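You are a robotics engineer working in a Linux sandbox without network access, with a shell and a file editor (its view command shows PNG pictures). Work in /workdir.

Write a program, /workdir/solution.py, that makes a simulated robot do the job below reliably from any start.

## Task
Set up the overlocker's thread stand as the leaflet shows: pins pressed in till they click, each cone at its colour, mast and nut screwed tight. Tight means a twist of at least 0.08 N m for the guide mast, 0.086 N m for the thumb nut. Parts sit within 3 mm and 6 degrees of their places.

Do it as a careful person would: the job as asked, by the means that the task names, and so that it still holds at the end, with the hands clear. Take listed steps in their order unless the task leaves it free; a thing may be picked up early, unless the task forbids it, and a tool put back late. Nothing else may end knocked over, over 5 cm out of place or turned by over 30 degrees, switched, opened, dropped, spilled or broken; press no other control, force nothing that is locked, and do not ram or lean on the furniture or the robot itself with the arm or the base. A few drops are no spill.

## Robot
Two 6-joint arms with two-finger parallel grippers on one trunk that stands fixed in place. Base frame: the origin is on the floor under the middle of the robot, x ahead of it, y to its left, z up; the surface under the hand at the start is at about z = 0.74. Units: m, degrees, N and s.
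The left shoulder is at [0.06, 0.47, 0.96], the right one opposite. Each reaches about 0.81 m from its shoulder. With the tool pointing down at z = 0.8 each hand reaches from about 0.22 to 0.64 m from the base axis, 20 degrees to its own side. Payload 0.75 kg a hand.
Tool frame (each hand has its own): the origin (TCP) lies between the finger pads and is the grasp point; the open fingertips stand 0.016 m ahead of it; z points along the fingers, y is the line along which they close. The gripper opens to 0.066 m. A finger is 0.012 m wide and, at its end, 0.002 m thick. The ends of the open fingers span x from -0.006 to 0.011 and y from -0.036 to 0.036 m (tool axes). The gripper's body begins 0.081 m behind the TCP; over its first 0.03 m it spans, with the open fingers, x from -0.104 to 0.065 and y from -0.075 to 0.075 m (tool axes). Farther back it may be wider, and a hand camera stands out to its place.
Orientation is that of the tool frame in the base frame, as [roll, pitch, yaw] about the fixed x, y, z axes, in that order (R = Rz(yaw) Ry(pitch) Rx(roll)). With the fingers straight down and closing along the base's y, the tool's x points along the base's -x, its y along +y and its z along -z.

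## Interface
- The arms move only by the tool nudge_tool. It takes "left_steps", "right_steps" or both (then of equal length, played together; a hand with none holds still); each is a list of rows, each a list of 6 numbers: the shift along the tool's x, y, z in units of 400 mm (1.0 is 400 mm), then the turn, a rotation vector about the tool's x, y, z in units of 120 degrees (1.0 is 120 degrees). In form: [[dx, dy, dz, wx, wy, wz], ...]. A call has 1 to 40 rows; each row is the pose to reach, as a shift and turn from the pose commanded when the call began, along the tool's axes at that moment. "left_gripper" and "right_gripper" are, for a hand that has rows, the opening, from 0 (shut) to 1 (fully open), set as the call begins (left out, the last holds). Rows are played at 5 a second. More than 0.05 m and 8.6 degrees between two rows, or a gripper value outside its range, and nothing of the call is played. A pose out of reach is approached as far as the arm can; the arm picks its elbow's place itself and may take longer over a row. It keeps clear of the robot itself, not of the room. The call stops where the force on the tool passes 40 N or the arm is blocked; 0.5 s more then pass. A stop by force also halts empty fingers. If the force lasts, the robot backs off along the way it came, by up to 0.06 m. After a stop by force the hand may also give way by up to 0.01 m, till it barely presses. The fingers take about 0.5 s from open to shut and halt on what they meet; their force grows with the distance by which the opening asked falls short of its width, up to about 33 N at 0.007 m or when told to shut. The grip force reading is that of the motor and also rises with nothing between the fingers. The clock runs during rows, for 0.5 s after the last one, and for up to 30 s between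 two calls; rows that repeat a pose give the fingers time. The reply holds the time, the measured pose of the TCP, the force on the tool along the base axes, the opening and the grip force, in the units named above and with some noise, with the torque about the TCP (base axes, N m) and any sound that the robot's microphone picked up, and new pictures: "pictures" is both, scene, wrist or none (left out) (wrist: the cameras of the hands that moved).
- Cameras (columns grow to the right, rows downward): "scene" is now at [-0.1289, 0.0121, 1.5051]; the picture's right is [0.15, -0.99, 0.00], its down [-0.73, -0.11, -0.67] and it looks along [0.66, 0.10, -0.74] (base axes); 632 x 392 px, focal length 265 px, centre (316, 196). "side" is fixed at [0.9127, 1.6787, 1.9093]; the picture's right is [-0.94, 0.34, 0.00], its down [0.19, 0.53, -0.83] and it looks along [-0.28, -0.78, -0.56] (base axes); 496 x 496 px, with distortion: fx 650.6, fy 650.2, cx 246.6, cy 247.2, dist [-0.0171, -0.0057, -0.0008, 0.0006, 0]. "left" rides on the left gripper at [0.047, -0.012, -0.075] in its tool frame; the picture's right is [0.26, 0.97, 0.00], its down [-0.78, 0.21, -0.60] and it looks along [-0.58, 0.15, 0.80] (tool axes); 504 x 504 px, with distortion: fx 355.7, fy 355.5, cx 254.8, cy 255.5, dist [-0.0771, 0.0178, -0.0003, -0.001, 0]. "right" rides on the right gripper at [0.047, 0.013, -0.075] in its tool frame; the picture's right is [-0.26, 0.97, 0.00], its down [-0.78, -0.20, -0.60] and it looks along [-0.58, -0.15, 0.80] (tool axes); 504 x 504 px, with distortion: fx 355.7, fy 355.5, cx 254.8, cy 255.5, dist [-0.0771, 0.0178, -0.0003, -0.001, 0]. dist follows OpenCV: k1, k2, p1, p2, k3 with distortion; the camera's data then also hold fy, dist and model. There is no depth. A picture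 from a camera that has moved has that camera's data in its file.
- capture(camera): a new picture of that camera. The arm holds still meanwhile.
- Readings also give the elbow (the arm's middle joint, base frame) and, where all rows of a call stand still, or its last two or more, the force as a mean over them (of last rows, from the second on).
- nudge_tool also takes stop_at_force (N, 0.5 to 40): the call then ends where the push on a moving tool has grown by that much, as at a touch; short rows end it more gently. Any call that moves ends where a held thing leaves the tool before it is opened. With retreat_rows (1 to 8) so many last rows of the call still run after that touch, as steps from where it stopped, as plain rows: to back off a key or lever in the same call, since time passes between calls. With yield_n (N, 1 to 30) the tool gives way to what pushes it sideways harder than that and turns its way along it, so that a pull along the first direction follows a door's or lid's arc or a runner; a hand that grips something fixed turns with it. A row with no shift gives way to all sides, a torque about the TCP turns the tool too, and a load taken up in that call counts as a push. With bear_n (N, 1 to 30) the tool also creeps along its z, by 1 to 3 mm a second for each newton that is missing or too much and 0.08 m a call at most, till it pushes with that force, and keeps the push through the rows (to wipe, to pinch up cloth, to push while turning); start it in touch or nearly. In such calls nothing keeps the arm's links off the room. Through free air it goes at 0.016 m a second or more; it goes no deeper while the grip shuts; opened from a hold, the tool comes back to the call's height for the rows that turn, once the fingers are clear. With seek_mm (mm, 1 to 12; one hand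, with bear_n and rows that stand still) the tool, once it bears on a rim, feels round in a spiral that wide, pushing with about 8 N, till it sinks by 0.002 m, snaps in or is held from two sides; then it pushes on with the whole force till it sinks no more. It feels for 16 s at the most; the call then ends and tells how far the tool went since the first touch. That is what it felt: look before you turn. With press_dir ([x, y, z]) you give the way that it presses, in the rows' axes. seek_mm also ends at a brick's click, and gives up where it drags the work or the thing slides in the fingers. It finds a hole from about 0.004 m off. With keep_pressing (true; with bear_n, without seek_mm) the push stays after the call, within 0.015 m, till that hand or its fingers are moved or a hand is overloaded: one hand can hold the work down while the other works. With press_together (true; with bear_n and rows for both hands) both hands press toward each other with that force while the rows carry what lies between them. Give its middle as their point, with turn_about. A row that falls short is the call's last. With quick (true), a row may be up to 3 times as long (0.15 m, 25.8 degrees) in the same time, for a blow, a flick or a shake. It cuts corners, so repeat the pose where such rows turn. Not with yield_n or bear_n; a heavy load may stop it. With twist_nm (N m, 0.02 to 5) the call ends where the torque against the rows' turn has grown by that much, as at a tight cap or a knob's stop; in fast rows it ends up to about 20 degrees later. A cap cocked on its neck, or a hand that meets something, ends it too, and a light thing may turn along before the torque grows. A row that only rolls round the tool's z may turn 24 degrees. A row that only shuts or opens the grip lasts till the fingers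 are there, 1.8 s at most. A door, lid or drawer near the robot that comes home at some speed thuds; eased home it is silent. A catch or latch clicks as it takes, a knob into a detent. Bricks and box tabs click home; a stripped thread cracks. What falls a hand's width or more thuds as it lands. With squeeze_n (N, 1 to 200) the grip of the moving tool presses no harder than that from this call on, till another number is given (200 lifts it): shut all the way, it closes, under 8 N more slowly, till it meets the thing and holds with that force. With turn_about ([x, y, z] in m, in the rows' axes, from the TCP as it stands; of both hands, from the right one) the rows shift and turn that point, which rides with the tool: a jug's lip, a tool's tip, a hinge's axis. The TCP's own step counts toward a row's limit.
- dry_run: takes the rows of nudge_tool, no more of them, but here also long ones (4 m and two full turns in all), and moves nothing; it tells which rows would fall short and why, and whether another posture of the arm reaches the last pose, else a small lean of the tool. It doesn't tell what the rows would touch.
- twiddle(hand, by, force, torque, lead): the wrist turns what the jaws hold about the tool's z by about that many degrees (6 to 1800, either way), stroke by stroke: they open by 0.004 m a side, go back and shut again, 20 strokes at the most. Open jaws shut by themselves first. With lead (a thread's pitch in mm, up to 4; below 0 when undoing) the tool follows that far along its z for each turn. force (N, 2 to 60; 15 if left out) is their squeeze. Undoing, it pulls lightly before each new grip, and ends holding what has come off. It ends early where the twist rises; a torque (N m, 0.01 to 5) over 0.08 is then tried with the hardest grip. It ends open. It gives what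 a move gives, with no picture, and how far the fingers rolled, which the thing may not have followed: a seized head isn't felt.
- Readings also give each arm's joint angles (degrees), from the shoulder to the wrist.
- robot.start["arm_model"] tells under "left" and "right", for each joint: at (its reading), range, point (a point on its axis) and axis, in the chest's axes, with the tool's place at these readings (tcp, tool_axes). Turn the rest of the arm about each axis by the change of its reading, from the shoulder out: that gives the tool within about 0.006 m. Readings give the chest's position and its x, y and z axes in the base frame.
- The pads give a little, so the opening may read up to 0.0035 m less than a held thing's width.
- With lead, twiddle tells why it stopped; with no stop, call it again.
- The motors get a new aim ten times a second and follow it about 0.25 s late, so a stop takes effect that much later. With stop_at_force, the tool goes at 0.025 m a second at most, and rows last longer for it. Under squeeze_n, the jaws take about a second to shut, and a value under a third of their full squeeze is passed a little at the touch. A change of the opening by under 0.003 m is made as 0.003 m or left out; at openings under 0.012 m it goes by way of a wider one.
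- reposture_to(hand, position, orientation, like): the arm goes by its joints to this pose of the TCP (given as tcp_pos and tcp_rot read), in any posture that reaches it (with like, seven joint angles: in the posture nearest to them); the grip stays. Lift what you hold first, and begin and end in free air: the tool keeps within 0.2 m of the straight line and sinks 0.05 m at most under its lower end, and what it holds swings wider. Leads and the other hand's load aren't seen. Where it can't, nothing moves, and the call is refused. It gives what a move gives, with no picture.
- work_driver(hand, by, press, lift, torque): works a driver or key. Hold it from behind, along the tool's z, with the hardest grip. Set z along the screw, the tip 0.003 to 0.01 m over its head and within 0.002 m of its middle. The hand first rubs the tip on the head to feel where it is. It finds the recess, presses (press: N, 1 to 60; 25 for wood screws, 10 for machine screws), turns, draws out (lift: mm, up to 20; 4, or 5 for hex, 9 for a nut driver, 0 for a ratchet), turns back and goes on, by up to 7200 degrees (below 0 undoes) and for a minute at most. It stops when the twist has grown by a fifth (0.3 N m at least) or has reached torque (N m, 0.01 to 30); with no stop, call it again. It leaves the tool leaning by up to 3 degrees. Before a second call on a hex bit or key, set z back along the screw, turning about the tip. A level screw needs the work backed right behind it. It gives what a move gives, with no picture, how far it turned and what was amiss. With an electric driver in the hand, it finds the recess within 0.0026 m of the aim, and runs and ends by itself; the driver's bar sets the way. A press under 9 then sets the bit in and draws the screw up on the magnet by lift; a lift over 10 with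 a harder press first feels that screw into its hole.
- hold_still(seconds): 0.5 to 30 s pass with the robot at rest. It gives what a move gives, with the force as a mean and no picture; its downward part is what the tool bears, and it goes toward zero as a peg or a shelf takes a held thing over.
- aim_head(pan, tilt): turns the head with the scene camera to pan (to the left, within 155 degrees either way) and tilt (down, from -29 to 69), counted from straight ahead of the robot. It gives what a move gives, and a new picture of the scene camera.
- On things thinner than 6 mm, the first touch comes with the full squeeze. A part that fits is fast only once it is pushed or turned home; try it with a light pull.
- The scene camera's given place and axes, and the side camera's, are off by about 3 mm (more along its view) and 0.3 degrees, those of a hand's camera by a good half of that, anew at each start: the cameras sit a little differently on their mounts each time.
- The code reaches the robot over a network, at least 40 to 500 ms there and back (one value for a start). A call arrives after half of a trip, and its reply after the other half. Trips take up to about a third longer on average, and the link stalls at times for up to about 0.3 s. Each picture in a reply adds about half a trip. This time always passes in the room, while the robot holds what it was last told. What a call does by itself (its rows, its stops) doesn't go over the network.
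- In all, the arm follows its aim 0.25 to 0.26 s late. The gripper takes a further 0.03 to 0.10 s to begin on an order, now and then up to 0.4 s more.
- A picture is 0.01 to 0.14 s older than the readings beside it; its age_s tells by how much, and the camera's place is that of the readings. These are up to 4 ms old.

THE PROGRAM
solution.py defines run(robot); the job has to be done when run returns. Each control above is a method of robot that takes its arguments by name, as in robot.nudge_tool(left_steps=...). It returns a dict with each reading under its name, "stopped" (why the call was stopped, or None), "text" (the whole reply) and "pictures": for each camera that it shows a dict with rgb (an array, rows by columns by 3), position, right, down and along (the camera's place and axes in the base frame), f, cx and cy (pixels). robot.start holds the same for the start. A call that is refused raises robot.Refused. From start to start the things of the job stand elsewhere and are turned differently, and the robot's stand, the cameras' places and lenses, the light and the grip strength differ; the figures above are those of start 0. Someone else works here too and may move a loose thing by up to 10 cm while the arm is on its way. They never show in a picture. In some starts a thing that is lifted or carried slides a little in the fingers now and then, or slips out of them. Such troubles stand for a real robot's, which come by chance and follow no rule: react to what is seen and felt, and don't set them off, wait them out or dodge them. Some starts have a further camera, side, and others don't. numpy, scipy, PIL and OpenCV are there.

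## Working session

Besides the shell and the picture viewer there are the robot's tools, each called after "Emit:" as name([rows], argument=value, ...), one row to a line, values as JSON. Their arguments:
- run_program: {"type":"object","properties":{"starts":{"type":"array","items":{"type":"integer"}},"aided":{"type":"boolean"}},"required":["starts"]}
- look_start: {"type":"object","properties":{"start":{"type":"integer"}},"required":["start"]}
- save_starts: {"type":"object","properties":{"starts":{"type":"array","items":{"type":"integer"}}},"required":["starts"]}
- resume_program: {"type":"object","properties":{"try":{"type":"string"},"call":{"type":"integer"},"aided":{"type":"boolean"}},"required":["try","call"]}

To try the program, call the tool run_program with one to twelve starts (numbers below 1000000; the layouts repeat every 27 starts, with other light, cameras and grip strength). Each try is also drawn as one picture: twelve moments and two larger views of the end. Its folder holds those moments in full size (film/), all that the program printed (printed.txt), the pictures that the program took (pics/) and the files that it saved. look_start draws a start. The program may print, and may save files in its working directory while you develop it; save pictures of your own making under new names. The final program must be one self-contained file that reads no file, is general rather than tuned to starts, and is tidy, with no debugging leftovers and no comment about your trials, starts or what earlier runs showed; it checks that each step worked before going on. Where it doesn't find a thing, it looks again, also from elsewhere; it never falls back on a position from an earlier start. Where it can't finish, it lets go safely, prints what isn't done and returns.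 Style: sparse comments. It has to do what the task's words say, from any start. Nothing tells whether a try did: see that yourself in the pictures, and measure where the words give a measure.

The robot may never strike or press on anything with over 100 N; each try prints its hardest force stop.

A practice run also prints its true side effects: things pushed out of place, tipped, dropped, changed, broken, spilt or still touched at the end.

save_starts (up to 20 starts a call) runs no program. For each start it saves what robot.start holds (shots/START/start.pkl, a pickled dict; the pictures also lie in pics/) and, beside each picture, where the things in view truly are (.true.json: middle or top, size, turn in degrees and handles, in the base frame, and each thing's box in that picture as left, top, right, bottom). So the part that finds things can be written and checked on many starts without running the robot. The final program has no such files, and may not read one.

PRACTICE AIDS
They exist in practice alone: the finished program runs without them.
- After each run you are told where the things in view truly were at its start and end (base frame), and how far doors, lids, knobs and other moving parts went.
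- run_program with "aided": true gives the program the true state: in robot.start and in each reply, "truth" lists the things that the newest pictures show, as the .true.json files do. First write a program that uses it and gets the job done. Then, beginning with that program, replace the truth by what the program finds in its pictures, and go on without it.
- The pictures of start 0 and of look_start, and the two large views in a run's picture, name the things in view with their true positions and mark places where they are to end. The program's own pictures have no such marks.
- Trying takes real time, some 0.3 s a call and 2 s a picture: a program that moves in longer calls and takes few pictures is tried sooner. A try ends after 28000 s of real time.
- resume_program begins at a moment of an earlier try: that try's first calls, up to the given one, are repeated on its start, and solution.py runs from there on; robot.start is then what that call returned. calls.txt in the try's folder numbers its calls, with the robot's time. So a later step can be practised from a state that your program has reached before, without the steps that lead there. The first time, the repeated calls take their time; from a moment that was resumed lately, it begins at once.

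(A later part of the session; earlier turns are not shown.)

```bash
cd /workdir && cat src/d_parts.py src/e_find.py
```

```text
# ---------------------------------------------------------------- the parts, each with its origin under its middle

COLOURS = ("yellow", "green", "red", "blue")
BASE_TOP = 0.018
HOLES = np.array([[x, -0.016, BASE_TOP] for x in (-0.108, -0.036, 0.036, 0.108)])
STUD = np.array([0.0, 0.042, BASE_TOP])


def base_edges(inner):
    z = BASE_TOP
    edges = [segment((0.15, -0.06, z), (0.15, 0.06, z), 24), segment((0.15, 0.06, z), (-0.15, 0.06, z), 56),
             segment((-0.15, 0.06, z), (-0.15, -0.06, z), 24)]
    for a, b in np.r_[-0.15, np.c_[HOLES[:, 0] - 0.016, HOLES[:, 0] + 0.016].ravel(), 0.15].reshape(-1, 2):
        edges.append(segment((a + 0.002, -0.06, z), (b - 0.002, -0.06, z), 7))
    for hole in HOLES if inner else ():
        a, b = hole[0] - 0.016, hole[0] + 0.016
        edges += [circle(hole, 0.0043, 14, -1), segment((a, -0.059, z), (a, -0.049, z), 4),
                  segment((a + 0.001, -0.048, z), (b - 0.001, -0.048, z), 8), segment((b, -0.049, z), (b, -0.059, z), 4)]
    return np.vstack(edges)


BASE_RIM, BASE_EDGES = base_edges(False), base_edges(True)


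def base_rim(eye):
    return "white", BASE_RIM


def base_model(eye):
    return "white", BASE_EDGES


BAR = -0.058
GUIDE_TOP = 0.012
GUIDE_CORNERS = [(0.007, -0.011), (0.007, BAR + 0.008), (0.125, BAR + 0.008), (0.125, BAR - 0.008)]
GUIDE_CORNERS += [(-x, y) for x, y in GUIDE_CORNERS[::-1]]
HUB = circle(UP * GUIDE_TOP, 0.012, 24)
GUIDE_EDGES = np.vstack([segment((*b, GUIDE_TOP), (*a, GUIDE_TOP), int(norm(np.subtract(a, b)) / 0.005) + 2)
                         for a, b in zip(GUIDE_CORNERS, GUIDE_CORNERS[1:])]
                        + [HUB[HUB[:, 1] > -0.009], circle(UP * GUIDE_TOP, 0.0033, 12, -1)])

# The round parts: height and radius along the side, and the rims that show.
PROFILES = {
    "pin": [(0, 0.0025), (0.0017, 0.004), (0.0888, 0.004), (0.09, 0.0028)],
    "mast": [(0, 0.011), (0.036, 0.011), (0.036, 0.0062), (0.195, 0.0062), (0.195, 0.0105), (0.2, 0.0105), (0.2, 0.0028), (0.224, 0.0028)],
    "holder": [(0, 0.028), (0.003, 0.028), (0.003, 0.0205), (0.032, 0.018), (0.034, 0.015)],
    "cone": [(0, 0.029), (0.092, 0.021), (0.092, 0.015), (0.105, 0.015)],
    "nut": [(0, 0.015), (0.018, 0.015), (0.018, 0.0125), (0.02, 0.0125)],
}
RIMS = {
    "pin": [(0.0017, 0.004), (0.0892, 0.0036)],
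    "mast": [(0, 0.011), (0.036, 0.011), (0.195, 0.0105), (0.2, 0.0105), (0.2235, 0.0024)],
    "holder": [(0, 0.028), (0.003, 0.028), (0.034, 0.0044)],
    "cone": [(0, 0.029), (0.105, 0.015), (0.105, 0.012)],
    "nut": [(0, 0.015), (0.018, 0.015)],
}


def outline(kind, eye):
    """The edges of a round part that show from the eye."""
    profile = np.array(PROFILES[kind])
    edges = [circle(UP * z, r, int(10 + r * 800)) for z, r in RIMS[kind]]
    for (z0, r0), (z1, r1) in zip(profile, profile[1:]):
        if z1 - z0 > 0.01:
            c = (r0 + (r1 - r0) * (eye[2] - z0) / (z1 - z0)) / (np.hypot(eye[0], eye[1]) + 1e-6)
            for side in (1, -1) if abs(c) < 1 else ():
                out = rz(np.arctan2(eye[1], eye[0]) + side * np.arccos(c))[:, 0]
                edges.append(segment(out * r0 + UP * z0, out * r1 + UP * z1, int(4 + (z1 - z0) / 0.006)))
    edges = np.vstack(edges)
    ray = edges[:, None, :3] + unit(eye - edges[:, :3])[:, None] * np.geomspace(0.0007, 0.15, 30)[:, None]
    inside = norm(ray[..., :2]) < np.interp(ray[..., 2], *profile.T, left=0, right=0) - 0.0002
    return edges[~inside.any(1)]


def balls_of(kind):
    """Balls (place, radius) that fill a part."""
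    if kind == "base":
        return np.array([(x, y, 0.009, 0.01) for x in np.linspace(-0.142, 0.142, 21) for y in np.linspace(-0.052, 0.052, 9)]
                        + [(*STUD[:2], 0.028, 0.004)])
    if kind == "guide":
        return np.array([(x, BAR, 0.006, 0.009) for x in np.linspace(-0.118, 0.118, 21)]
                        + [(0, y, 0.006, 0.009) for y in np.linspace(-0.048, 0.004, 6)])
    z, r = np.array(PROFILES[kind]).T
    if r.max() < 0.012:
        heights = np.linspace(0.004, z[-1] - 0.002, int(z[-1] / 0.006))
        return np.c_[heights[:, None] * UP, np.interp(heights, z, r)]
    rings = [circle(UP * h, np.interp(h - 0.003, z, r) - 0.003, 12)[:, :3] for h in np.linspace(0.004, z[-1] - 0.003, int(z[-1] / 0.012) + 2)]
    return np.c_[np.vstack(rings), np.full(12 * len(rings), 0.004)]


BALLS = {kind: balls_of(kind) for kind in ("base", "guide", *PROFILES)}


class Part:
    def __init__(self, kind, pose, colour=None):
        self.kind, self.pose, self.colour = kind, pose, colour
        self.seat = self.slot = None

    def __str__(self):
        return f"{self.colour} {self.kind}" if self.colour else self.kind

    def balls(self, pose=None):
        return placed(pose or self.pose, BALLS[self.kind])

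    def model(self, eye):
        if self.kind in ("base", "guide"):
            return "white", BASE_EDGES if self.kind == "base" else GUIDE_EDGES
        return "rgb", outline(self.kind, eye)

    def above(self, height):
        """The model with only its edges above a height."""
        def model(eye):
            kind, edges = self.model(eye)
            return kind, edges[edges[:, 2] >= height]
        return model


# ---------------------------------------------------------------- finding

X, Y, Z, ROLL, PITCH, YAW = np.eye(6)
ON_TABLE = np.array([0.01, 0.01, 0.001, 0.003, 0.003, 0.1])
RACK_FLOOR, RACK_TOP = 0.006, 0.028


def level_map(views, kind, height):
    """A map's mean over the views on a level above the table, and how many views show each cell."""
    total = count = 0
    for view in views:
        pixels = view.project(GRID + UP * (TABLE + height))
        free = view.sample("free", pixels) * np.minimum(1, 0.6 / norm(GRID + UP * TABLE - view.pose.p)) ** 2
        total, count = total + view.sample(kind, pixels) * free, count + free
    return (total / (count + 0.3)).astype(np.float32), count


def peaks(score, n, apart):
    score, found = score.copy(), []
    for _ in range(n):
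        i = np.unravel_index(np.argmax(score), score.shape)
        found.append((score[i], GRID[i]))
        score[norm(GRID - GRID[i]) < apart] = -np.inf
    return found


def match(level, inside, around, reach, yaws=(0,)):
    """How well each cell is the origin of a shape that is set off from its surroundings, and the yaw of that."""
    cells = np.stack(np.meshgrid(*[np.arange(-int(reach / CELL), int(reach / CELL) + 1) * CELL] * 2, 0, indexing="ij"), -1)[:, :, 0]
    scores = []
    for yaw in yaws:
        x, y, _ = np.moveaxis(cells @ rz(yaw), -1, 0)
        a, b = inside(x, y), around(x, y)
        scores.append(cv2.filter2D(level, -1, (a / a.sum() - b / b.sum()).astype(np.float32), borderType=cv2.BORDER_CONSTANT))
    return np.max(scores, 0), np.array(yaws)[np.argmax(scores, 0)]


def cell_of(point):
    return tuple(np.clip(np.round((np.array(point) - GRID[0, 0])[..., :2] / CELL).astype(int), 0, np.array(GRID.shape[:2]) - 1).T)


def shown(view, points):
    return view.sample("free", view.project(points)) > 0.9


def share_of(views, colour, points):
    """How much of the points has the colour, over the views that show them."""
    seen = [view.sample(colour, view.project(points))[shown(view, points)] for view in views]
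    return np.concatenate(seen).sum() / (sum(map(len, seen)) + 1e-6)


def fit_base_freely(view, guess):
    """The base's pose in all six directions, as an uncalibrated camera sees it."""
    spread = np.r_[[0.03] * 3, [0.06] * 3]
    rough = Fit(base_rim, [view], guess, spread, (20, 12, 8))
    return Fit(base_model, [view], rough.pose, spread, (8, 5, 3, 2.5))


def sight_base(view, guess=None):
    """A good fit of the base in one view, or None."""
    guesses = [guess]
    if guess is None:
        def out(x, y):
            return np.maximum(abs(x) - 0.15, abs(y) - 0.06)
        level = level_map([view], "plastic", BASE_TOP)[0]
        score, yaws = match(level, lambda x, y: out(x, y) < -0.005, lambda x, y: abs(out(x, y) - 0.015) < 0.01, 0.19, np.arange(0, 180, 10) * RAD)
        guesses = [flat(*p[:2], yaws[cell_of(p)]) for s, p in peaks(score, 2, 0.1) if s > 0.25]
    for guess in guesses:
        for pose in guess, guess @ Pose(R=rz(np.pi)):
            if shown(view, pose(BASE_EDGES[:, :3])).mean() > 0.5:
                fit = fit_base_freely(view, pose)
                labels = [share_of([view], c, fit.pose([hole - Y[:3] * 0.038])) for c, hole in zip(COLOURS, HOLES)]
                if fit.count > 110 and fit.share > 0.8 and sum(labels) > 1.5:
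                    return fit
    return None


def calibrate(arms, sightings, bases):
    """Fits both arms' errors and the base's places to sightings (view, place, base in the camera, information)."""
    prior = 1 / np.r_[CAL_SPREAD, CAL_SPREAD, [0.05, 0.05, 0.3] * len(bases)] ** 2
    floor = np.diag(np.r_[[0.0002] * 3, [0.04 * RAD] * 3] ** 2)
    for round_ in range(8):
        state = np.r_[arms[0].cal, arms[1].cal, np.zeros(3 * len(bases))]
        H, g, misses = np.diag(prior), -prior * state, []
        for view, place, relative, info in sightings:
            view.update()
            seen = view.pose @ relative
            Jc = view.arm.camera_jacobian(view.q)
            Jc[:3] += cross(Jc[3:].T, seen.p - view.pose.p).T
            J = np.zeros((6, len(prior)))
            k = 18 * arms.index(view.arm)
            J[:, k:k + 18] = Jc
            J[[0, 1, 5], 36 + 3 * place + np.arange(3)] = -1
            miss = seen.to(bases[place])
            W = np.linalg.inv((0.3 ** 2 * np.linalg.inv(info + np.eye(6)) + floor) * max(1, norm(relative.p) / 0.5) ** 4)
            misses.append(miss @ W @ miss / 6)
            W /= 1 + (misses[-1] / 4 if round_ > 2 else 0)
            H += J.T @ W @ J
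            g += J.T @ W @ miss
        d = np.linalg.solve(H, g)
        arms[0].cal, arms[1].cal = arms[0].cal + d[:18], arms[1].cal + d[18:36]
        bases = [b.moved(np.r_[e[:2], 0], UP * e[2]) for b, e in zip(bases, d[36:].reshape(-1, 3))]
    return bases, np.array(misses)


def locate(part, views, reach, model=None):
    """Fits a part that stands on the table or in the rack, starting from where it was thought to be."""
    views = [view for view in views if shown(view, part.balls()[:, :3]).mean() > 0.25]
    if not views:
        return None
    views = sorted(views, key=lambda view: norm(view.pose.p - part.pose.p))[:5]
    step = max(reach / 12, norm(views[0].pose.p - part.pose.p) / 250)
    spread, pose = ON_TABLE, part.pose
    racked = part.kind in ("pin", "mast")
    model = model or (part.above(RACK_TOP - RACK_FLOOR + 0.002) if racked else part.model)
    pose = search(model, views, pose, lattice((X, reach, step), (Y, reach, step)))[0]
    if racked:
        lean = step / PROFILES[part.kind][-1][0]
        pose = search(model, views, pose, lattice((ROLL + Y * 0.02, 6 * lean, lean), (PITCH - X * 0.02, 6 * lean, lean),
                                                  (X, 2 * step, step), (Y, 2 * step, step)))[0]
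        spread = np.array([0.003, 0.003, 0.001, 0.04, 0.04, 0.1])
    if part.kind == "guide":
        pose = search(model, views, pose, lattice((X, 2 * step, step), (Y, 2 * step, step), (Z, 0.014, 0.0035), (YAW, 0.06, 0.02)))[0]
        spread = np.array([0.01, 0.01, 0.01, 0.15, 0.1, 0.1])
    return Fit(model, views, pose, spread, (6, 4, 2.5) if part.kind == "guide" else (3, 2.5))


def rod_map(views, radius, heights):
    """Where an upright rod's two sides show."""
    total = count = 0
    cells = GRID.astype(np.float32)
    for view in views:
        side = unit(cross(cells - view.pose.p, UP)) * radius
        for height in heights:
            points = cells + UP * (TABLE + height)
            pixels = view.project(points)
            t, wide = unit(view.project(points + UP * 0.002) - pixels), view.project(points + side) - pixels
            across = np.stack([t[..., 1] ** 2 - t[..., 0] ** 2, -2 * t[..., 0] * t[..., 1]], -1)
            weight = view.sample("free", pixels) * np.minimum(1, 0.5 / norm(points - view.pose.p)) ** 2
            total = total + weight * np.minimum(*[(view.sample("grain", pixels + k * wide) * across).sum(-1) for k in (1, -1)])
            count = count + weight
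    return total / (count + len(heights))


def candidates(views, kind, colour, n):
    """The likeliest places of a kind of part, as (score, pose)."""
    if kind == "guide":
        def out(x, y):
            return np.minimum(np.maximum(abs(x) - 0.125, abs(y - BAR) - 0.008), np.maximum(abs(x) - 0.008, abs(y + 0.02) - 0.032))
        score, yaws = match(level_map(views, "plastic", 0.018)[0], lambda x, y: out(x, y) < 0,
                            lambda x, y: abs(out(x, y) - 0.016) < 0.008, 0.17, np.arange(0, 360, 5) * RAD)
        return [(s, flat(*p[:2], yaws[cell_of(p)], TABLE + 0.006)) for s, p in peaks(score, n, 0.04)]
    if kind in ("pin", "mast"):
        score = rod_map(views, 0.004, (0.04, 0.06, 0.08)) if kind == "pin" else rod_map(views, 0.0062, (0.08, 0.13, 0.18))
        return [(s, flat(*p[:2], 0, TABLE + RACK_FLOOR)) for s, p in peaks(score, n, 0.024)]
    height, inner, outer = {"cone": (0.05, 0.022, 0.045), "holder": (0.012, 0.02, 0.04), "nut": (0.012, 0.012, 0.024)}[kind]
    score, _ = match(level_map(views, colour or kind, height)[0], lambda x, y: np.hypot(x, y) < inner,
                     lambda x, y: abs(np.hypot(x, y) - outer) < 0.005, outer + 0.006)
    return [(s, flat(*p[:2])) for s, p in peaks(score, n, 2 * inner)]
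```

```bash
cd /workdir && cat src/f_plan.py src/g_hands.py
```

```text
# ---------------------------------------------------------------- planning

FINGER_PLANES = np.unique(ConvexHull(FINGER).equations.round(6), axis=0)
BODY_CORNERS = np.array([[box[i, 0], box[j, 1], box[k, 2]] for box in BODY for i, j, k in np.ndindex(2, 2, 2)])
HAND_BALLS = np.array([(0, y, -0.086, 0.03) for y in np.linspace(-0.06, 0.06, 5)] + [(0.04, 0, -0.083, 0.036)]
                      + [(x, 0, -0.116, 0.036) for x in (-0.09, -0.05)] + [(0, 0, z, 0.042) for z in (-0.13, -0.17, -0.21)])
FINGER_BALLS = np.array([(0.004, 0.002, 0.008, 0.009), (0.002, 0.006, -0.01, 0.016), (0, 0.014, -0.04, 0.03)])


def arm_balls(arm):
    tool, (_, _, elbow, wrist, _, _) = arm.pose(), arm.chain(arm.q)[1]
    fingers = [(FINGER_BALLS + [0, arm.opening / 2, 0, 0]) * [1, side, 1, 1] for side in (1, -1)]
    links = np.vstack([np.linspace(wrist, elbow, 8), np.linspace(elbow, arm.shoulder, 6)])
    return np.vstack([placed(tool, np.vstack([HAND_BALLS, *fingers])), np.c_[links, np.full(len(links), 0.05)]])


def strain(q):
    """The cost of a posture: near full stretch, a straight wrist and the joints' ends, the arm obeys badly."""
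    margin = np.minimum(q - JOINT_LOW, JOINT_HIGH - q)[[0, 1, 3, 4, 5]]
    short = np.r_[(62 * RAD - q[2]) / (10 * RAD), (30 * RAD - q[4]) / (8 * RAD), (10 * RAD - margin) / (5 * RAD), q[2] / (8 * RAD) - 17]
    return (np.maximum(short, 0) ** 2).sum() + (q[3] / (60 * RAD)) ** 2 + (q[5] / (200 * RAD)) ** 2


class Space:
    """The room an arm has: balls to keep clear of, and balls that only its fingers may touch."""

    def __init__(self, arm, balls, touch=np.zeros((0, 4))):
        self.arm, self.balls = arm, np.vstack([balls, touch])
        self.firm = np.arange(len(self.balls)) < len(balls)

    def gap(self, q, opening, load=None):
        """The least distance of the hand, the forearm or a load's balls from the table or anything on it."""
        tool = self.arm.pose(q)
        tips = tool.p[2] + (FINGER[:, ::2] @ tool.R[2, ::2]).min() - abs(tool.R[2, 1]) * (opening / 2 + 0.004)
        gaps = [self.apart(q, opening), tool(BODY_CORNERS)[:, 2].min() - TABLE, 3 * (tips - TABLE)]
        if load is not None:
            load = placed(tool, load[::len(load) // 40 + 1])
            near = self.balls[self.firm & (norm(self.balls[:, :3] - load[:, :3].mean(0)) < 0.18 + self.balls[:, 3])]
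            gaps += [(norm(load[:, None, :3] - near[:, :3]) - load[:, 3:] - near[:, 3]).min(initial=1), (load[:, 2] - load[:, 3]).min() - TABLE]
        return min(gaps)

    def apart(self, q, opening):
        """The least distance of the hand or the forearm from the balls; the fingers' counts double."""
        tool, (elbow, wrist) = self.arm.pose(q), self.arm.chain(q)[1][2:4]
        points, radii = self.balls[:, :3], self.balls[:, 3]
        along = np.clip((points - wrist) @ (elbow - wrist) / FOREARM ** 2, 0, 1)
        gaps = [(norm(points - wrist - along[:, None] * (elbow - wrist)) - radii).min() - 0.042]
        p = (points - tool.p) @ tool.R
        near = norm(p + Z[:3] * 0.08) < 0.23 + radii
        if near.any():
            p, r = p[near], radii[near]
            outside = np.maximum(np.abs(p[:, None] - BODY.mean(1)) - (BODY[:, 1] - BODY[:, 0]) / 2, 0)
            p[:, 1] = np.abs(p[:, 1]) - opening / 2
            finger = (p @ FINGER_PLANES[:, :3].T + FINGER_PLANES[:, 3]).max(1) - r
            gaps += [(norm(outside).min(1) - r).min(), 2 * finger[self.firm[near]].min(initial=1)]
        return min(gaps)

    def cost(self, poses, opening, near=None):
        """How awkward it is to take these poses one after another; infinite if it can't be done."""
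        joints = []
        for pose in poses:
            joints.append(near := self.arm.solve(pose, near))
            if near is None:
                return np.inf
        gap = min(self.gap(q, opening) for q in joints)
        return max(map(strain, joints)) + (max(0.025 - gap, 0) / 0.008) ** 2 if gap > 0.004 else np.inf

    def route(self, goal, opening, load=None):
        """A joint path to the goal pose that keeps clear. With a load the hand keeps its tilt on the way."""
        arm, rng = self.arm, np.random.default_rng(0)
        start, end = arm.pose(), arm.solve(goal)
        if end is None:
            raise Trouble("a place is out of reach")
        ends = [min(0.8 * g, g - 0.002) for g in (self.gap(q, opening, load) for q in (arm.q, end))]

        def through(vias):
            path = [arm.q]
            for pose in [*vias, goal]:
                q = arm.solve(pose)
                leg = None if q is None else arm.sweep(q, path[-1]) if load is None else arm.line(pose, 0.025, path[-1])
                if leg is None:
                    return None
                path += leg
            halves = np.array([q for a, b in zip(path, path[1:]) for q in ((a + b) / 2, b)])
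            walked = np.cumsum(np.abs(np.diff(np.vstack([arm.q, halves]), axis=0)) @ [0.4, 0.4, 0.3, 0.15, 0.15, 0.08])
            need = np.minimum(0.03, np.minimum(ends[0] + 0.1 * walked, ends[1] + 0.1 * (walked[-1] - walked)))
            clear = all(self.gap(halves[k], opening, load) >= need[k] for k in rng.permutation(len(halves)))
            return path[1:] if clear else None

        def aside(pose, size):
            back = unit((arm.shoulder - pose.p) * [1, 1, 0])
            return pose.moved(size * (UP * rng.uniform(0, 1) + back * rng.uniform(-0.2, 0.8) + cross(UP, back) * rng.uniform(-0.5, 0.5)))

        paths = [through([])]
        for k in range(0 if paths[0] else 400):
            size = 0.08 + 0.3 * min(k / 100, 1)
            middle = start.toward(goal, rng.uniform(0.2, 0.8)) if k % 4 == 0 else arm.pose((arm.q + end) / 2)
            if load is not None:
                middle.R = rz(wrap(middle.yaw - start.yaw)) @ start.R
            paths.append(through([aside(middle, size)] if k % 4 == 0 else [aside(start, size), aside(goal, size)] if k % 4 < 3
                                 else [aside(start, size), aside(middle, size), aside(goal, size)]))
            if sum(p is not None for p in paths) >= 3:
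                break
        if not any(paths):
            raise Trouble("there is no clear way")
        return min(filter(None, paths), key=len)

    def hidden(self, eye, points, balls):
        """The share of the points that the balls hide from the eye."""
        ways, to = unit(points - eye), balls[:, :3] - eye
        along = ways @ to.T
        off = (to ** 2).sum(1) - along ** 2
        return ((off < (balls[:, 3] + 0.002) ** 2) & (along > 0) & (along < norm(points - eye)[:, None] - 0.008)).any(1).mean()

    def viewpoint(self, points, distance, opening, screens, other=None, pitch=45 * RAD):
        """A tool pose whose camera sees the points past the screens, if possible across the line from another eye."""
        arm, point, options = self.arm, points.mean(0), []
        for heading in arm.heading(point) + np.arange(-90, 91, 15) * RAD:
            for tilt in np.arange(-15, 46, 10) * RAD:
                for far in (1, 1.3, 1.7):
                    pose = arm.aimed(point, heading, tilt, distance * far)
                    q = arm.solve(pose)
                    if q is not None:
                        sight = unit(point - pose(arm.mount.p))
                        cost = 0.3 * strain(q) + 3 * (far - 1) + ((np.arcsin(-sight[2]) - pitch) / (20 * RAD)) ** 2 + 0.5 * np.abs(q - arm.q).max()
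                        options.append((cost + (0 if other is None else 8 * (sight @ unit(point - other)) ** 2), q, pose))
        best = np.inf, None
        for cost, q, pose in sorted(options, key=lambda option: option[0]):
            if cost < best[0] and self.gap(q, opening) > 0.03:
                cost += 12 * self.hidden(pose(arm.mount.p), points, screens)
                best = min(best, (cost, pose), key=lambda option: option[0])
        return best[1]


# For each kind: height of the grip, width there, opening before, squeeze, best tilt, lift off its place, way down to its seat.
Handling = namedtuple("Handling", "height width opening squeeze tilt lift drop")
HANDLING = {
    "mast": Handling(0.135, 0.0124, 0.036, 200, 45, 0.04, 0.014),
    "pin": Handling(0.074, 0.008, 0.024, 200, 35, 0.04, 0.014),
    "holder": Handling(0.021, 0.038, 0.058, 15, 15, 0.03, 0.076),
    "cone": Handling(0.076, 0.045, 0.066, 14, 25, 0.03, 0.073),
    "guide": Handling(0.006, 0.014, 0.034, 200, 0, 0.04, 0.024),
    "nut": Handling(0.012, 0.03, 0.05, 15, 0, 0.03, 0.012),
}
HEADINGS = np.arange(-180, 180, 12) * RAD
APPROACH = 0.045


def grips(kind):
    """Ways to hold a part, as (cost, tool pose in the part's axes)."""
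    how = HANDLING[kind]
    spots = [(UP * how.height, 0.0, 0)]
    if kind == "guide":
        spots = [((0, -0.035, how.height), h * RAD, 0) for h in (90, -90)]
        spots += [((x, BAR, how.height), h * RAD, 2) for x in (-0.021, 0.021) for h in (0, 180)]
    return [(extra + ((tilt - how.tilt) / 20) ** 2, Pose(point, tool_axes(heading, tilt * RAD)) @ Pose(-PAD))
            for point, heading, extra in spots for tilt in range(-35, 56, 5 if kind == "guide" else 10)]


def best_turn(space, kind, grip, pose, rise):
    """The cheapest tool pose for a grip on a part at the pose, which the hand also rises from."""
    best = np.inf, None
    for heading in (0,) if kind == "guide" else HEADINGS:
        tool = pose @ Pose(R=rz(heading)) @ grip
        poses = [tool, tool.moved(-tool.axis * APPROACH), tool.moved(UP * rise)]
        best = min(best, (space.cost(poses, HANDLING[kind].opening), tool), key=lambda option: option[0])
    return best
# ---------------------------------------------------------------- moving

class Hands:
    """Plays motions and keeps the arms' state up to date."""

    def __init__(self, robot):
        self.robot = robot
        self.left, self.right = self.arms = [Arm(name, robot.start) for name in ("left", "right")]
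        self.reply = robot.start

    def other(self, arm):
        return self.left if arm is self.right else self.right

    def take(self, reply):
        self.reply = reply
        for arm in self.arms:
            arm.read(reply)
            if arm.held:
                arm.held.pose = arm.pose() @ arm.hold
        return reply

    def play(self, commands, **options):
        """Sends joint commands, a list for each arm. Returns why it stopped early, or None."""
        poses = {arm: arm.rows(c) for arm, c in commands.items()}
        n = max(map(len, poses.values()))
        poses = {arm: p + p[-1:] * (n - len(p)) for arm, p in poses.items()}
        for k in range(0, n, 40):
            steps = {arm.name + "_steps": arm.steps(p[k:k + 40]) for arm, p in poses.items()}
            reply = self.take(self.robot.nudge_tool(**steps, **options))
            for arm, p in poses.items():
                arm.aim = p[k:k + 40][-1]
                if reply["stopped"]:
                    arm.lose_aim()
            if reply["stopped"]:
                return reply["stopped"]
        return None

    def follow(self, paths, learn=True, rest=3, **options):
        """Runs joint paths with sag and friction allowed for."""
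        led = {arm: arm.lead(path) for arm, path in paths.items()}
        stopped = self.play({arm: c + c[-1:] * rest for arm, (c, _) in led.items()}, **options)
        if learn and not stopped:
            for arm, path in paths.items():
                arm.learn(path[-1], led[arm][1])
        return stopped

    def shift(self, arm, by, rows=2):
        """Moves the commanded pose without turning it."""
        aim = arm.aim.moved(by)
        stopped = self.take(self.robot.nudge_tool(**{arm.name + "_steps": arm.steps([aim] * rows)}))["stopped"]
        arm.aim = aim
        if stopped:
            arm.lose_aim()
            raise Trouble("the hand was stopped")

    def creep(self, arm, point, goal, way, beyond=0.0):
        """Leads a point of the tool along a way to the goal, in short steps that each undo the drift of the last.

        It then goes on for the distance beyond without steering. Returns how far the point is past the goal."""
        waist, led = -arm.side * arm.way[0], (arm.pose()(point) - goal) @ way
        while True:
            miss = goal - arm.pose()(point)
            ahead = miss @ way
            note("      creep", miss * 1e3, round(led * 1e3, 1))  #D
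            if ahead + beyond < 0.0007 or led > beyond + 0.0025:
                return -ahead
            step = min(ahead + beyond + 0.0003, 0.002)
            by, drift = way * step, miss - way * ahead
            if ahead > 0.0007 or not beyond:
                by += 0.6 * drift
                across = rz(arm.heading(goal))[:, 1]
                if by @ across * waist < -0.0002:
                    waist = -waist
                    by += across * waist * 0.0015
            self.shift(arm, by)
            led = step + (-ahead if ahead > 0.003 else led)

    def grip(self, arm, width, wait=4, **options):
        poses = [arm.aim] * wait
        self.take(self.robot.nudge_tool(**{arm.name + "_steps": arm.steps(poses),
                                           arm.name + "_gripper": float(np.clip(width / OPEN, 0, 1))}, **options))

    def look(self, arm):
        return View(self.robot.capture(camera=arm.name)["pictures"][arm.name], arm)

    def regain_aim(self, arm, q):
        """Goes to the joint angles by an absolute command, so that the commanded pose is known again."""
        pose = arm.chain(q)[0]
        self.take(self.robot.reposture_to(hand=arm.name, position=pose.p.tolist(), like=np.insert(q / RAD, 2, 0).tolist(),
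                                          orientation=Rotation.from_matrix(pose.R).as_euler("xyz", degrees=True).tolist()))
        arm.aim, arm.unsure = pose, False
        arm.bias[0] = 0
```

```bash
cd /workdir && cat src/h_room.py src/dev.py
```

```text
# ---------------------------------------------------------------- knowing the table

SURVEY = np.array([[-19, -40, 115, 2, 86, -101], [-10, -39, 105, 1, 99, -99], [-6, -7, 97, 6, 108, -30],
                   [34, 9, 70, 15, 110, 19], [47, 13, 74, -13, 86, 62], [66, -23, 94, -7, 80, 114]]) * RAD
HOME = np.array([10, -35, 110, 0, 90, 0]) * RAD
KIT = [("mast", None, 1), ("pin", None, 4), ("holder", None, 4), *[("cone", c, 1) for c in COLOURS], ("guide", None, 1), ("nut", None, 1)]
RADIUS = {kind: max(r for _, r in profile) for kind, profile in PROFILES.items()}


def depth_in(mask):
    return cv2.distanceTransform(mask.astype(np.uint8), cv2.DIST_L2, 5) * CELL


def off_base(pose, points):
    """Distance of points from the outline of the base at the pose."""
    return norm(np.maximum(np.abs(pose.inv()(points)[..., :2]) - [0.15, 0.06], 0))


class Room(Hands):
    """Knows where everything is, and moves the hands among it."""

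    def __init__(self, robot):
        super().__init__(robot)
        self.base, self.parts = None, []
        self.fixed, self.clear = np.array([[0, 0, 0, 0.01]]), None
        self.sightings, self.places = [], []
        self.rng = np.random.default_rng(1)

    def loose(self, kind=None, colour=None):
        return [p for p in self.parts if p.seat is None and kind in (None, p.kind) and colour in (None, p.colour)]

    def seated(self, kind):
        return {p.slot: p for p in self.parts if p.seat is not None and p.kind == kind}

    def set_base(self, pose):
        self.base.pose = pose
        for part in self.parts:
            if part.seat is not None:
                part.pose = pose @ part.seat

    def balls(self, *without):
        return np.vstack([self.fixed] + [p.balls() for p in [self.base, *self.parts] if p is not None and p not in without])

    def space(self, arm, touch=(), without=(), alone=False):
        balls = self.balls(arm.held, *touch, *without)
        if not alone:
            balls = np.vstack([balls, arm_balls(self.other(arm))])
        return Space(arm, balls, np.vstack([np.zeros((0, 4))] + [p.balls() for p in touch]))

    def move(self, arm, goal, opening=None, touch=()):
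        """Goes round everything to a tool pose; the other arm makes room if need be."""
        width, q = max(arm.opening, opening or 0), arm.solve(goal)
        load = None if arm.held is None else arm.held.balls(arm.hold)
        if q is not None and Space(arm, arm_balls(self.other(arm))).apart(q, width) < 0.04:
            self.go_home(self.other(arm))
        try:
            path = self.space(arm, touch).route(goal, width, load)
        except Trouble:
            self.go_home(self.other(arm))
            path = self.space(arm, touch).route(goal, width, load)
        options = {} if opening is None else {arm.name + "_gripper": min(opening / OPEN, 1.0)}
        if self.follow({arm: path}, **options):
            raise Trouble("the arm was stopped on its way")

    def go_home(self, arm):
        if arm.held is None and np.abs(arm.q - HOME).max() > 5 * RAD:
            if self.follow({arm: self.space(arm).route(arm.pose(HOME), arm.opening)}):
                raise Trouble("the arm was stopped on its way")

    def line(self, arm, goal, step=0.012, **options):
        path = arm.line(goal, step)
        if path is None:
            raise Trouble("a place is out of reach")
        return self.follow({arm: path}, **options)

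    def look_from(self, postures):
        """Pictures from postures high over the table, each arm on its own side."""
        views = []
        for joints in zip(*postures.values()):
            if self.follow({arm: arm.sweep(q) for arm, q in zip(postures, joints)}):
                raise Trouble("the arm was stopped on its way")
            views += [self.look(arm) for arm in postures]
        return views

    def postures_over(self, arm, point, n):
        """High postures that look at the point, as unlike each other as calibration wants them."""
        options = []
        for _ in range(3000):
            x, y, heading, tilt, distance, roll = self.rng.uniform([-0.03, -0.03, -0.7, -0.2, 0.3, -1.6], [0.03, 0.03, 0.7, 0.95, 0.55, 1.6])
            pose = arm.aimed(point + [x, y, 0.02], arm.heading(point) + heading, tilt, distance, roll)
            q, hand = arm.solve(pose), pose(HAND_BALLS[:, :3])
            if q is not None and strain(q) < 6 and abs(q[5]) < 2.2 and 1.03 < pose.p[2] < 1.16 and hand[:, 2].min() > 1.05 \
                    and min(pose.p[1] * arm.side, (hand[:, 1] * arm.side).min()) > 0.07:
                options.append((q, arm.camera_jacobian(q) / np.repeat([0.0005, 0.0015], 3)[:, None]))
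            if len(options) > 120:
                break
        doubt, chosen = np.diag(CAL_SPREAD ** 2), []
        for _ in range(n if options else 0):
            q, J = max(options, key=lambda option: np.linalg.slogdet(np.eye(6) + option[1] @ doubt @ option[1].T)[1])
            doubt = np.linalg.inv(np.linalg.inv(doubt) + J.T @ J)
            chosen.append(q)
        return sorted(chosen, key=lambda q: abs(q[5] - arm.q[5])) or [HOME] * n

    def rise(self):
        for arm in self.arms:
            self.go_home(arm)
            if arm.held is None and arm.opening < OPEN - 0.002:
                self.grip(arm, OPEN, 1)

    def sight(self, views):
        """Finds the base in views taken since it last moved, and refines the calibration with them."""
        known, guess, place = list(self.sightings), None, len(self.places)
        for _ in range(2):
            fits = [(view, guess and sight_base(view, guess) or sight_base(view)) for view in views]
            fits = [(view, fit) for view, fit in fits if fit]
            if not fits:
                return None
            guess = guess or flat(*fits[0][1].pose.p[:2], fits[0][1].pose.yaw)
            sightings = known + [(view, place, view.pose.inv() @ fit.pose, fit.info) for view, fit in fits]
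            places, misses = calibrate(self.arms, sightings, self.places + [guess])
            guess = places[-1]
            for view in views:
                view.update()
        note("sight", [v.arm.name[0] for v, _ in fits], misses.round(1), guess.p * 1e3, guess.yaw / RAD)  #D
        return sightings, places

    def fix_base(self, views, guess, n):
        """Looks at the base until both hands have seen it often enough."""
        for attempt in range(5):
            point = guess if attempt % 2 == 0 and guess is not None else np.r_[self.rng.uniform([0.35, -0.12], [0.55, 0.12]), TABLE]
            views = views + self.look_from({arm: self.postures_over(arm, point, n) for arm in self.arms})
            found = self.sight(views)
            if found:
                guess = found[1][-1].p
                if all(sum(v.arm is arm and place == len(self.places) for v, place, _, _ in found[0]) >= n for arm in self.arms):
                    self.sightings, self.places = found
                    self.base = self.base or Part("base", Pose())
                    self.set_base(self.places[-1])
                    return views
        raise Trouble("the base is not to be seen")

    def first_look(self):
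        for arm in self.arms:
            self.regain_aim(arm, SURVEY[0])
        views = [self.look(arm) for arm in self.arms] + self.look_from({arm: SURVEY[1:] for arm in self.arms})
        for arm in self.arms:
            arm.wood = np.median(np.vstack([tint_of(table_tones(view)) for view in views if view.arm is arm]), 0)
        found = self.sight(views)
        views = self.fix_base(views, found and found[1][-1].p, 4)
        self.take_stock(views)
        self.map_table(views)

    def look_round(self):
        """Finds everything anew."""
        self.rise()
        views = self.look_from({arm: SURVEY for arm in self.arms})
        self.take_stock(self.fix_base(views, self.base.pose.p, 2))

    def take_stock(self, views):
        self.parts = [p for p in self.parts if p.seat is not None or any(p is arm.held for arm in self.arms)]
        for kind, colour, n in KIT:
            found = []
            for score, pose in candidates(views, kind, colour, n + 4):
                part = Part(kind, pose, colour)
                fit = locate(part, views, 0.008)
                if fit and score + fit.share > (1.4 if kind == "guide" else 0.9):
                    part.pose = fit.pose
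                    found.append((score + fit.share, part))
            for _, part in sorted(found, key=lambda f: -f[0]):
                alike = [p for p in self.parts if p.kind == kind or kind == "pin" and p.kind == "mast"]
                if sum((p.kind, p.colour) == (kind, colour) for p in self.parts) < n \
                        and all(norm((p.pose.p - part.pose.p)[:2]) > 0.025 for p in alike):
                    self.parts.append(part)
        note("stock", [(str(p), (p.pose.p[:2] * 1e3).round().tolist()) for p in self.loose()])  #D

    def map_table(self, views):
        """Works out where the table is clear, and what else stands on it."""
        taken, wooden = off_base(self.base.pose, GRID) < 0.028, np.zeros(GRID.shape[:2], bool)
        for part in self.loose():
            away = norm((GRID - part.pose.p)[..., :2])
            if part.kind in ("holder", "cone", "nut"):
                taken |= away < RADIUS[part.kind] + (0.03 if part.kind == "cone" else 0.02)
            else:
                wooden |= away < (0.22 if part.kind == "guide" else 0.06)
        table = cv2.medianBlur((taken | (level_map(views, "wood", 0)[0] > 0.2)).astype(np.uint8), 5) > 0
        self.clear = table & (taken | ~wooden | (cv2.blur(level_map(views, "busy", 0.006)[0], (2, 2)) < 0.3))
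        beyond = cv2.morphologyEx((~table & (GRID[..., 0] > 0.5) & (abs(GRID[..., 1]) < 0.55)).astype(np.uint8), cv2.MORPH_OPEN, np.ones((9, 9)))
        depth, cells = depth_in(beyond)[::5, ::8], GRID[::5, ::8]
        near = (depth > 0.008) & (depth < 0.12)
        fixed = [np.c_[cells[near] + (TABLE + 3 * (depth[near, None] - 0.014)) * UP, np.full(near.sum(), 0.022)]]
        for part in self.loose("mast") + self.loose("pin"):
            ring = circle(part.pose.p * [1, 1, 0] + UP * (TABLE + 0.014), 0.022, 8)[:, :3]
            fixed.append(np.c_[ring, np.full(8, 0.014)])
            self.clear &= norm((GRID - part.pose.p)[..., :2]) > 0.03
        self.fixed = np.vstack(fixed)

    def refresh_base(self, view):
        """Checks in one view that the base is where it was."""
        fit = Fit(base_model, [view], self.base.pose, np.array([0.003, 0.003, 0.001, 0.002, 0.002, 0.02]), (8, 4, 2.5))
        return fit if fit.count > 30 and fit.share > 0.5 else None


def dragged(pose, shift, steps=8):
    """The poses that the base passes through when it is pulled by its stud."""
    poses, stud = [], STUD * [1, 1, 0]
    for _ in range(steps):
        arm = pose.R @ stud
        R = rz(cross(arm, shift / steps)[2] / 0.023) @ pose.R
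        poses.append(pose := Pose(pose(stud) + shift / steps - R @ stud, R))
    return poses


def remoteness(pose, arms):
    """By how much the base at this pose is out of easy reach: of the left arm for the pins, of either for screwing."""
    stud, holes = pose(STUD)[:2], pose(HOLES)[:, :2]
    left, right = (arm.shoulder[:2] for arm in arms)
    way = unit(holes - left)
    behind = (unit(holes - stud) * way).sum(1) > 0.7
    over = [min(norm(stud - left), norm(stud - right)) - 0.53, norm(stud - left) - 0.585, (norm(holes - left) + 0.02 * behind).max() - 0.68]
    return np.maximum(over, 0).sum()
import pickle, os, time, traceback
np.set_printoptions(suppress=True, linewidth=200, precision=2)
class Rec:
    def __init__(s, robot):
        s._r = robot; s.start = robot.start; s.Refused = robot.Refused; s.n = 0; s.truth = []; s.tbase = None
    def __getattr__(s, name):
        f = getattr(s._r, name)
        def g(**kw):
            r = f(**kw); s.n += 1
            if r.get('truth') and r.get('pictures'):
                s.truth = r['truth']
                for t in r['truth']:
                    if t['name'] == 'stand base': s.tbase = t
            if heard(r): say('    HEARD', s.n, heard(r))
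            return r
        return g
_out = open('out.txt', 'w')
def say(*a): print(*a, file=_out, flush=True)
note = say
def truth_of(reply, name): return [t for t in reply['truth'] if t['name'] == name]
import sys, types
def _register():
    m = sys.modules.get('sol') or types.ModuleType('sol'); sys.modules['sol'] = m
    for k, v in list(globals().items()):
        if isinstance(v, (type, types.FunctionType)) and v.__module__ in (__name__, 'sol'):
            v.__module__ = 'sol'; setattr(m, k, v)
def dump(obj, name):
    _register(); pickle.dump(obj, open(name, 'wb'))
def load(name):
    _register(); return pickle.load(open(name, 'rb'))
View.__getstate__ = lambda s: dict(s.__dict__, maps={})
Hands.__getstate__ = lambda s: dict(s.__dict__, robot=None)
def tr(robot, *names):
    out = {}
    for cam in ('scene', 'side'):
        try: r = robot.capture(camera=cam)
        except Exception: continue
        for t in r['truth']:
            if not names or t['name'] in names: out[(t['name'], tuple(t['centre']))] = (t['name'], t['centre'], t['yaw'], t['tilt'])
        if len(names) == 1 and out: break
    return list(out.values())
def brief(r, n):
    return f"t={r['clock']} F={r[n+'_contact_force']} M={r[n+'_moment']} op={r[n+'_opening']} gf={r[n+'_grasp_force']} stop={r['stopped']} " + ' | '.join(l for l in r['text'].split('\n') if not l.startswith(('left_', 'right_', 'clock', 'chest', 'head')))
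def run(robot):
    robot = Rec(robot)
    try: main(robot)
    except Exception: say(traceback.format_exc()); print('EXC')
NAME = {'pin': 'spool pin', 'mast': 'guide mast', 'holder': 'cone holder', 'cone': 'overlock cone', 'nut': 'thumb nut', 'guide': 'thread guide', 'base': 'stand base'}
def heard(r):
    return ' | '.join(l for l in r['text'].split('\n') if l and not l.startswith(('left', 'right', 'clock', 'chest', 'head', 'taken', 'pictures')))
def against(job, part, pose):
    """truth minus mine: centre xy, foot z, true tilt"""
    rb = job.robot
    if not rb.tbase: return ''
    G = job.base.pose @ flat(*rb.tbase['centre'][:2], rb.tbase['yaw'] * RAD).inv()
    c = pose([0, -0.027, 0.006]) if part.kind == 'guide' else pose(UP * PROFILES[part.kind][-1][0] / 2)
    T = [t for t in rb.truth if t['name'] == NAME[part.kind]]
    if not T: return 'T:none'
    t = min(T, key=lambda t: norm(G(t['centre']) - c))
    d = (G(t['centre']) - c) * 1e3
    return 'T:%.1f,%.1f,z%.1f,tilt%s/%.1f' % (d[0], d[1], d[2], t['tilt'], pose.lean / RAD) + (' yaw%.0f' % (wrap((t['yaw'] - rb.tbase['yaw']) * RAD) / RAD) if part.kind == 'guide' else '')
_kept = [0]
def keep(job, tag, part, views, fit):
    _kept[0] += 1
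    import copy
    dump((tag, copy.copy(part), views, fit), 'k%03d.pkl' % _kept[0]); say('    kept', _kept[0])
def checkpoint(job, name):
    job.calls = job.robot.n
    dump(job, 'ck_%s.pkl' % name); say('CHECKPOINT', name, job.robot.n, job.reply['clock'])
def restore(robot, path):
    job = load('/workdir/runs/' + path); job.robot = robot; robot.n = job.calls
    return job
Hands.__getstate__ = lambda s: dict(s.__dict__, robot=None, reply={k: v for k, v in s.reply.items() if k != 'pictures'})
```

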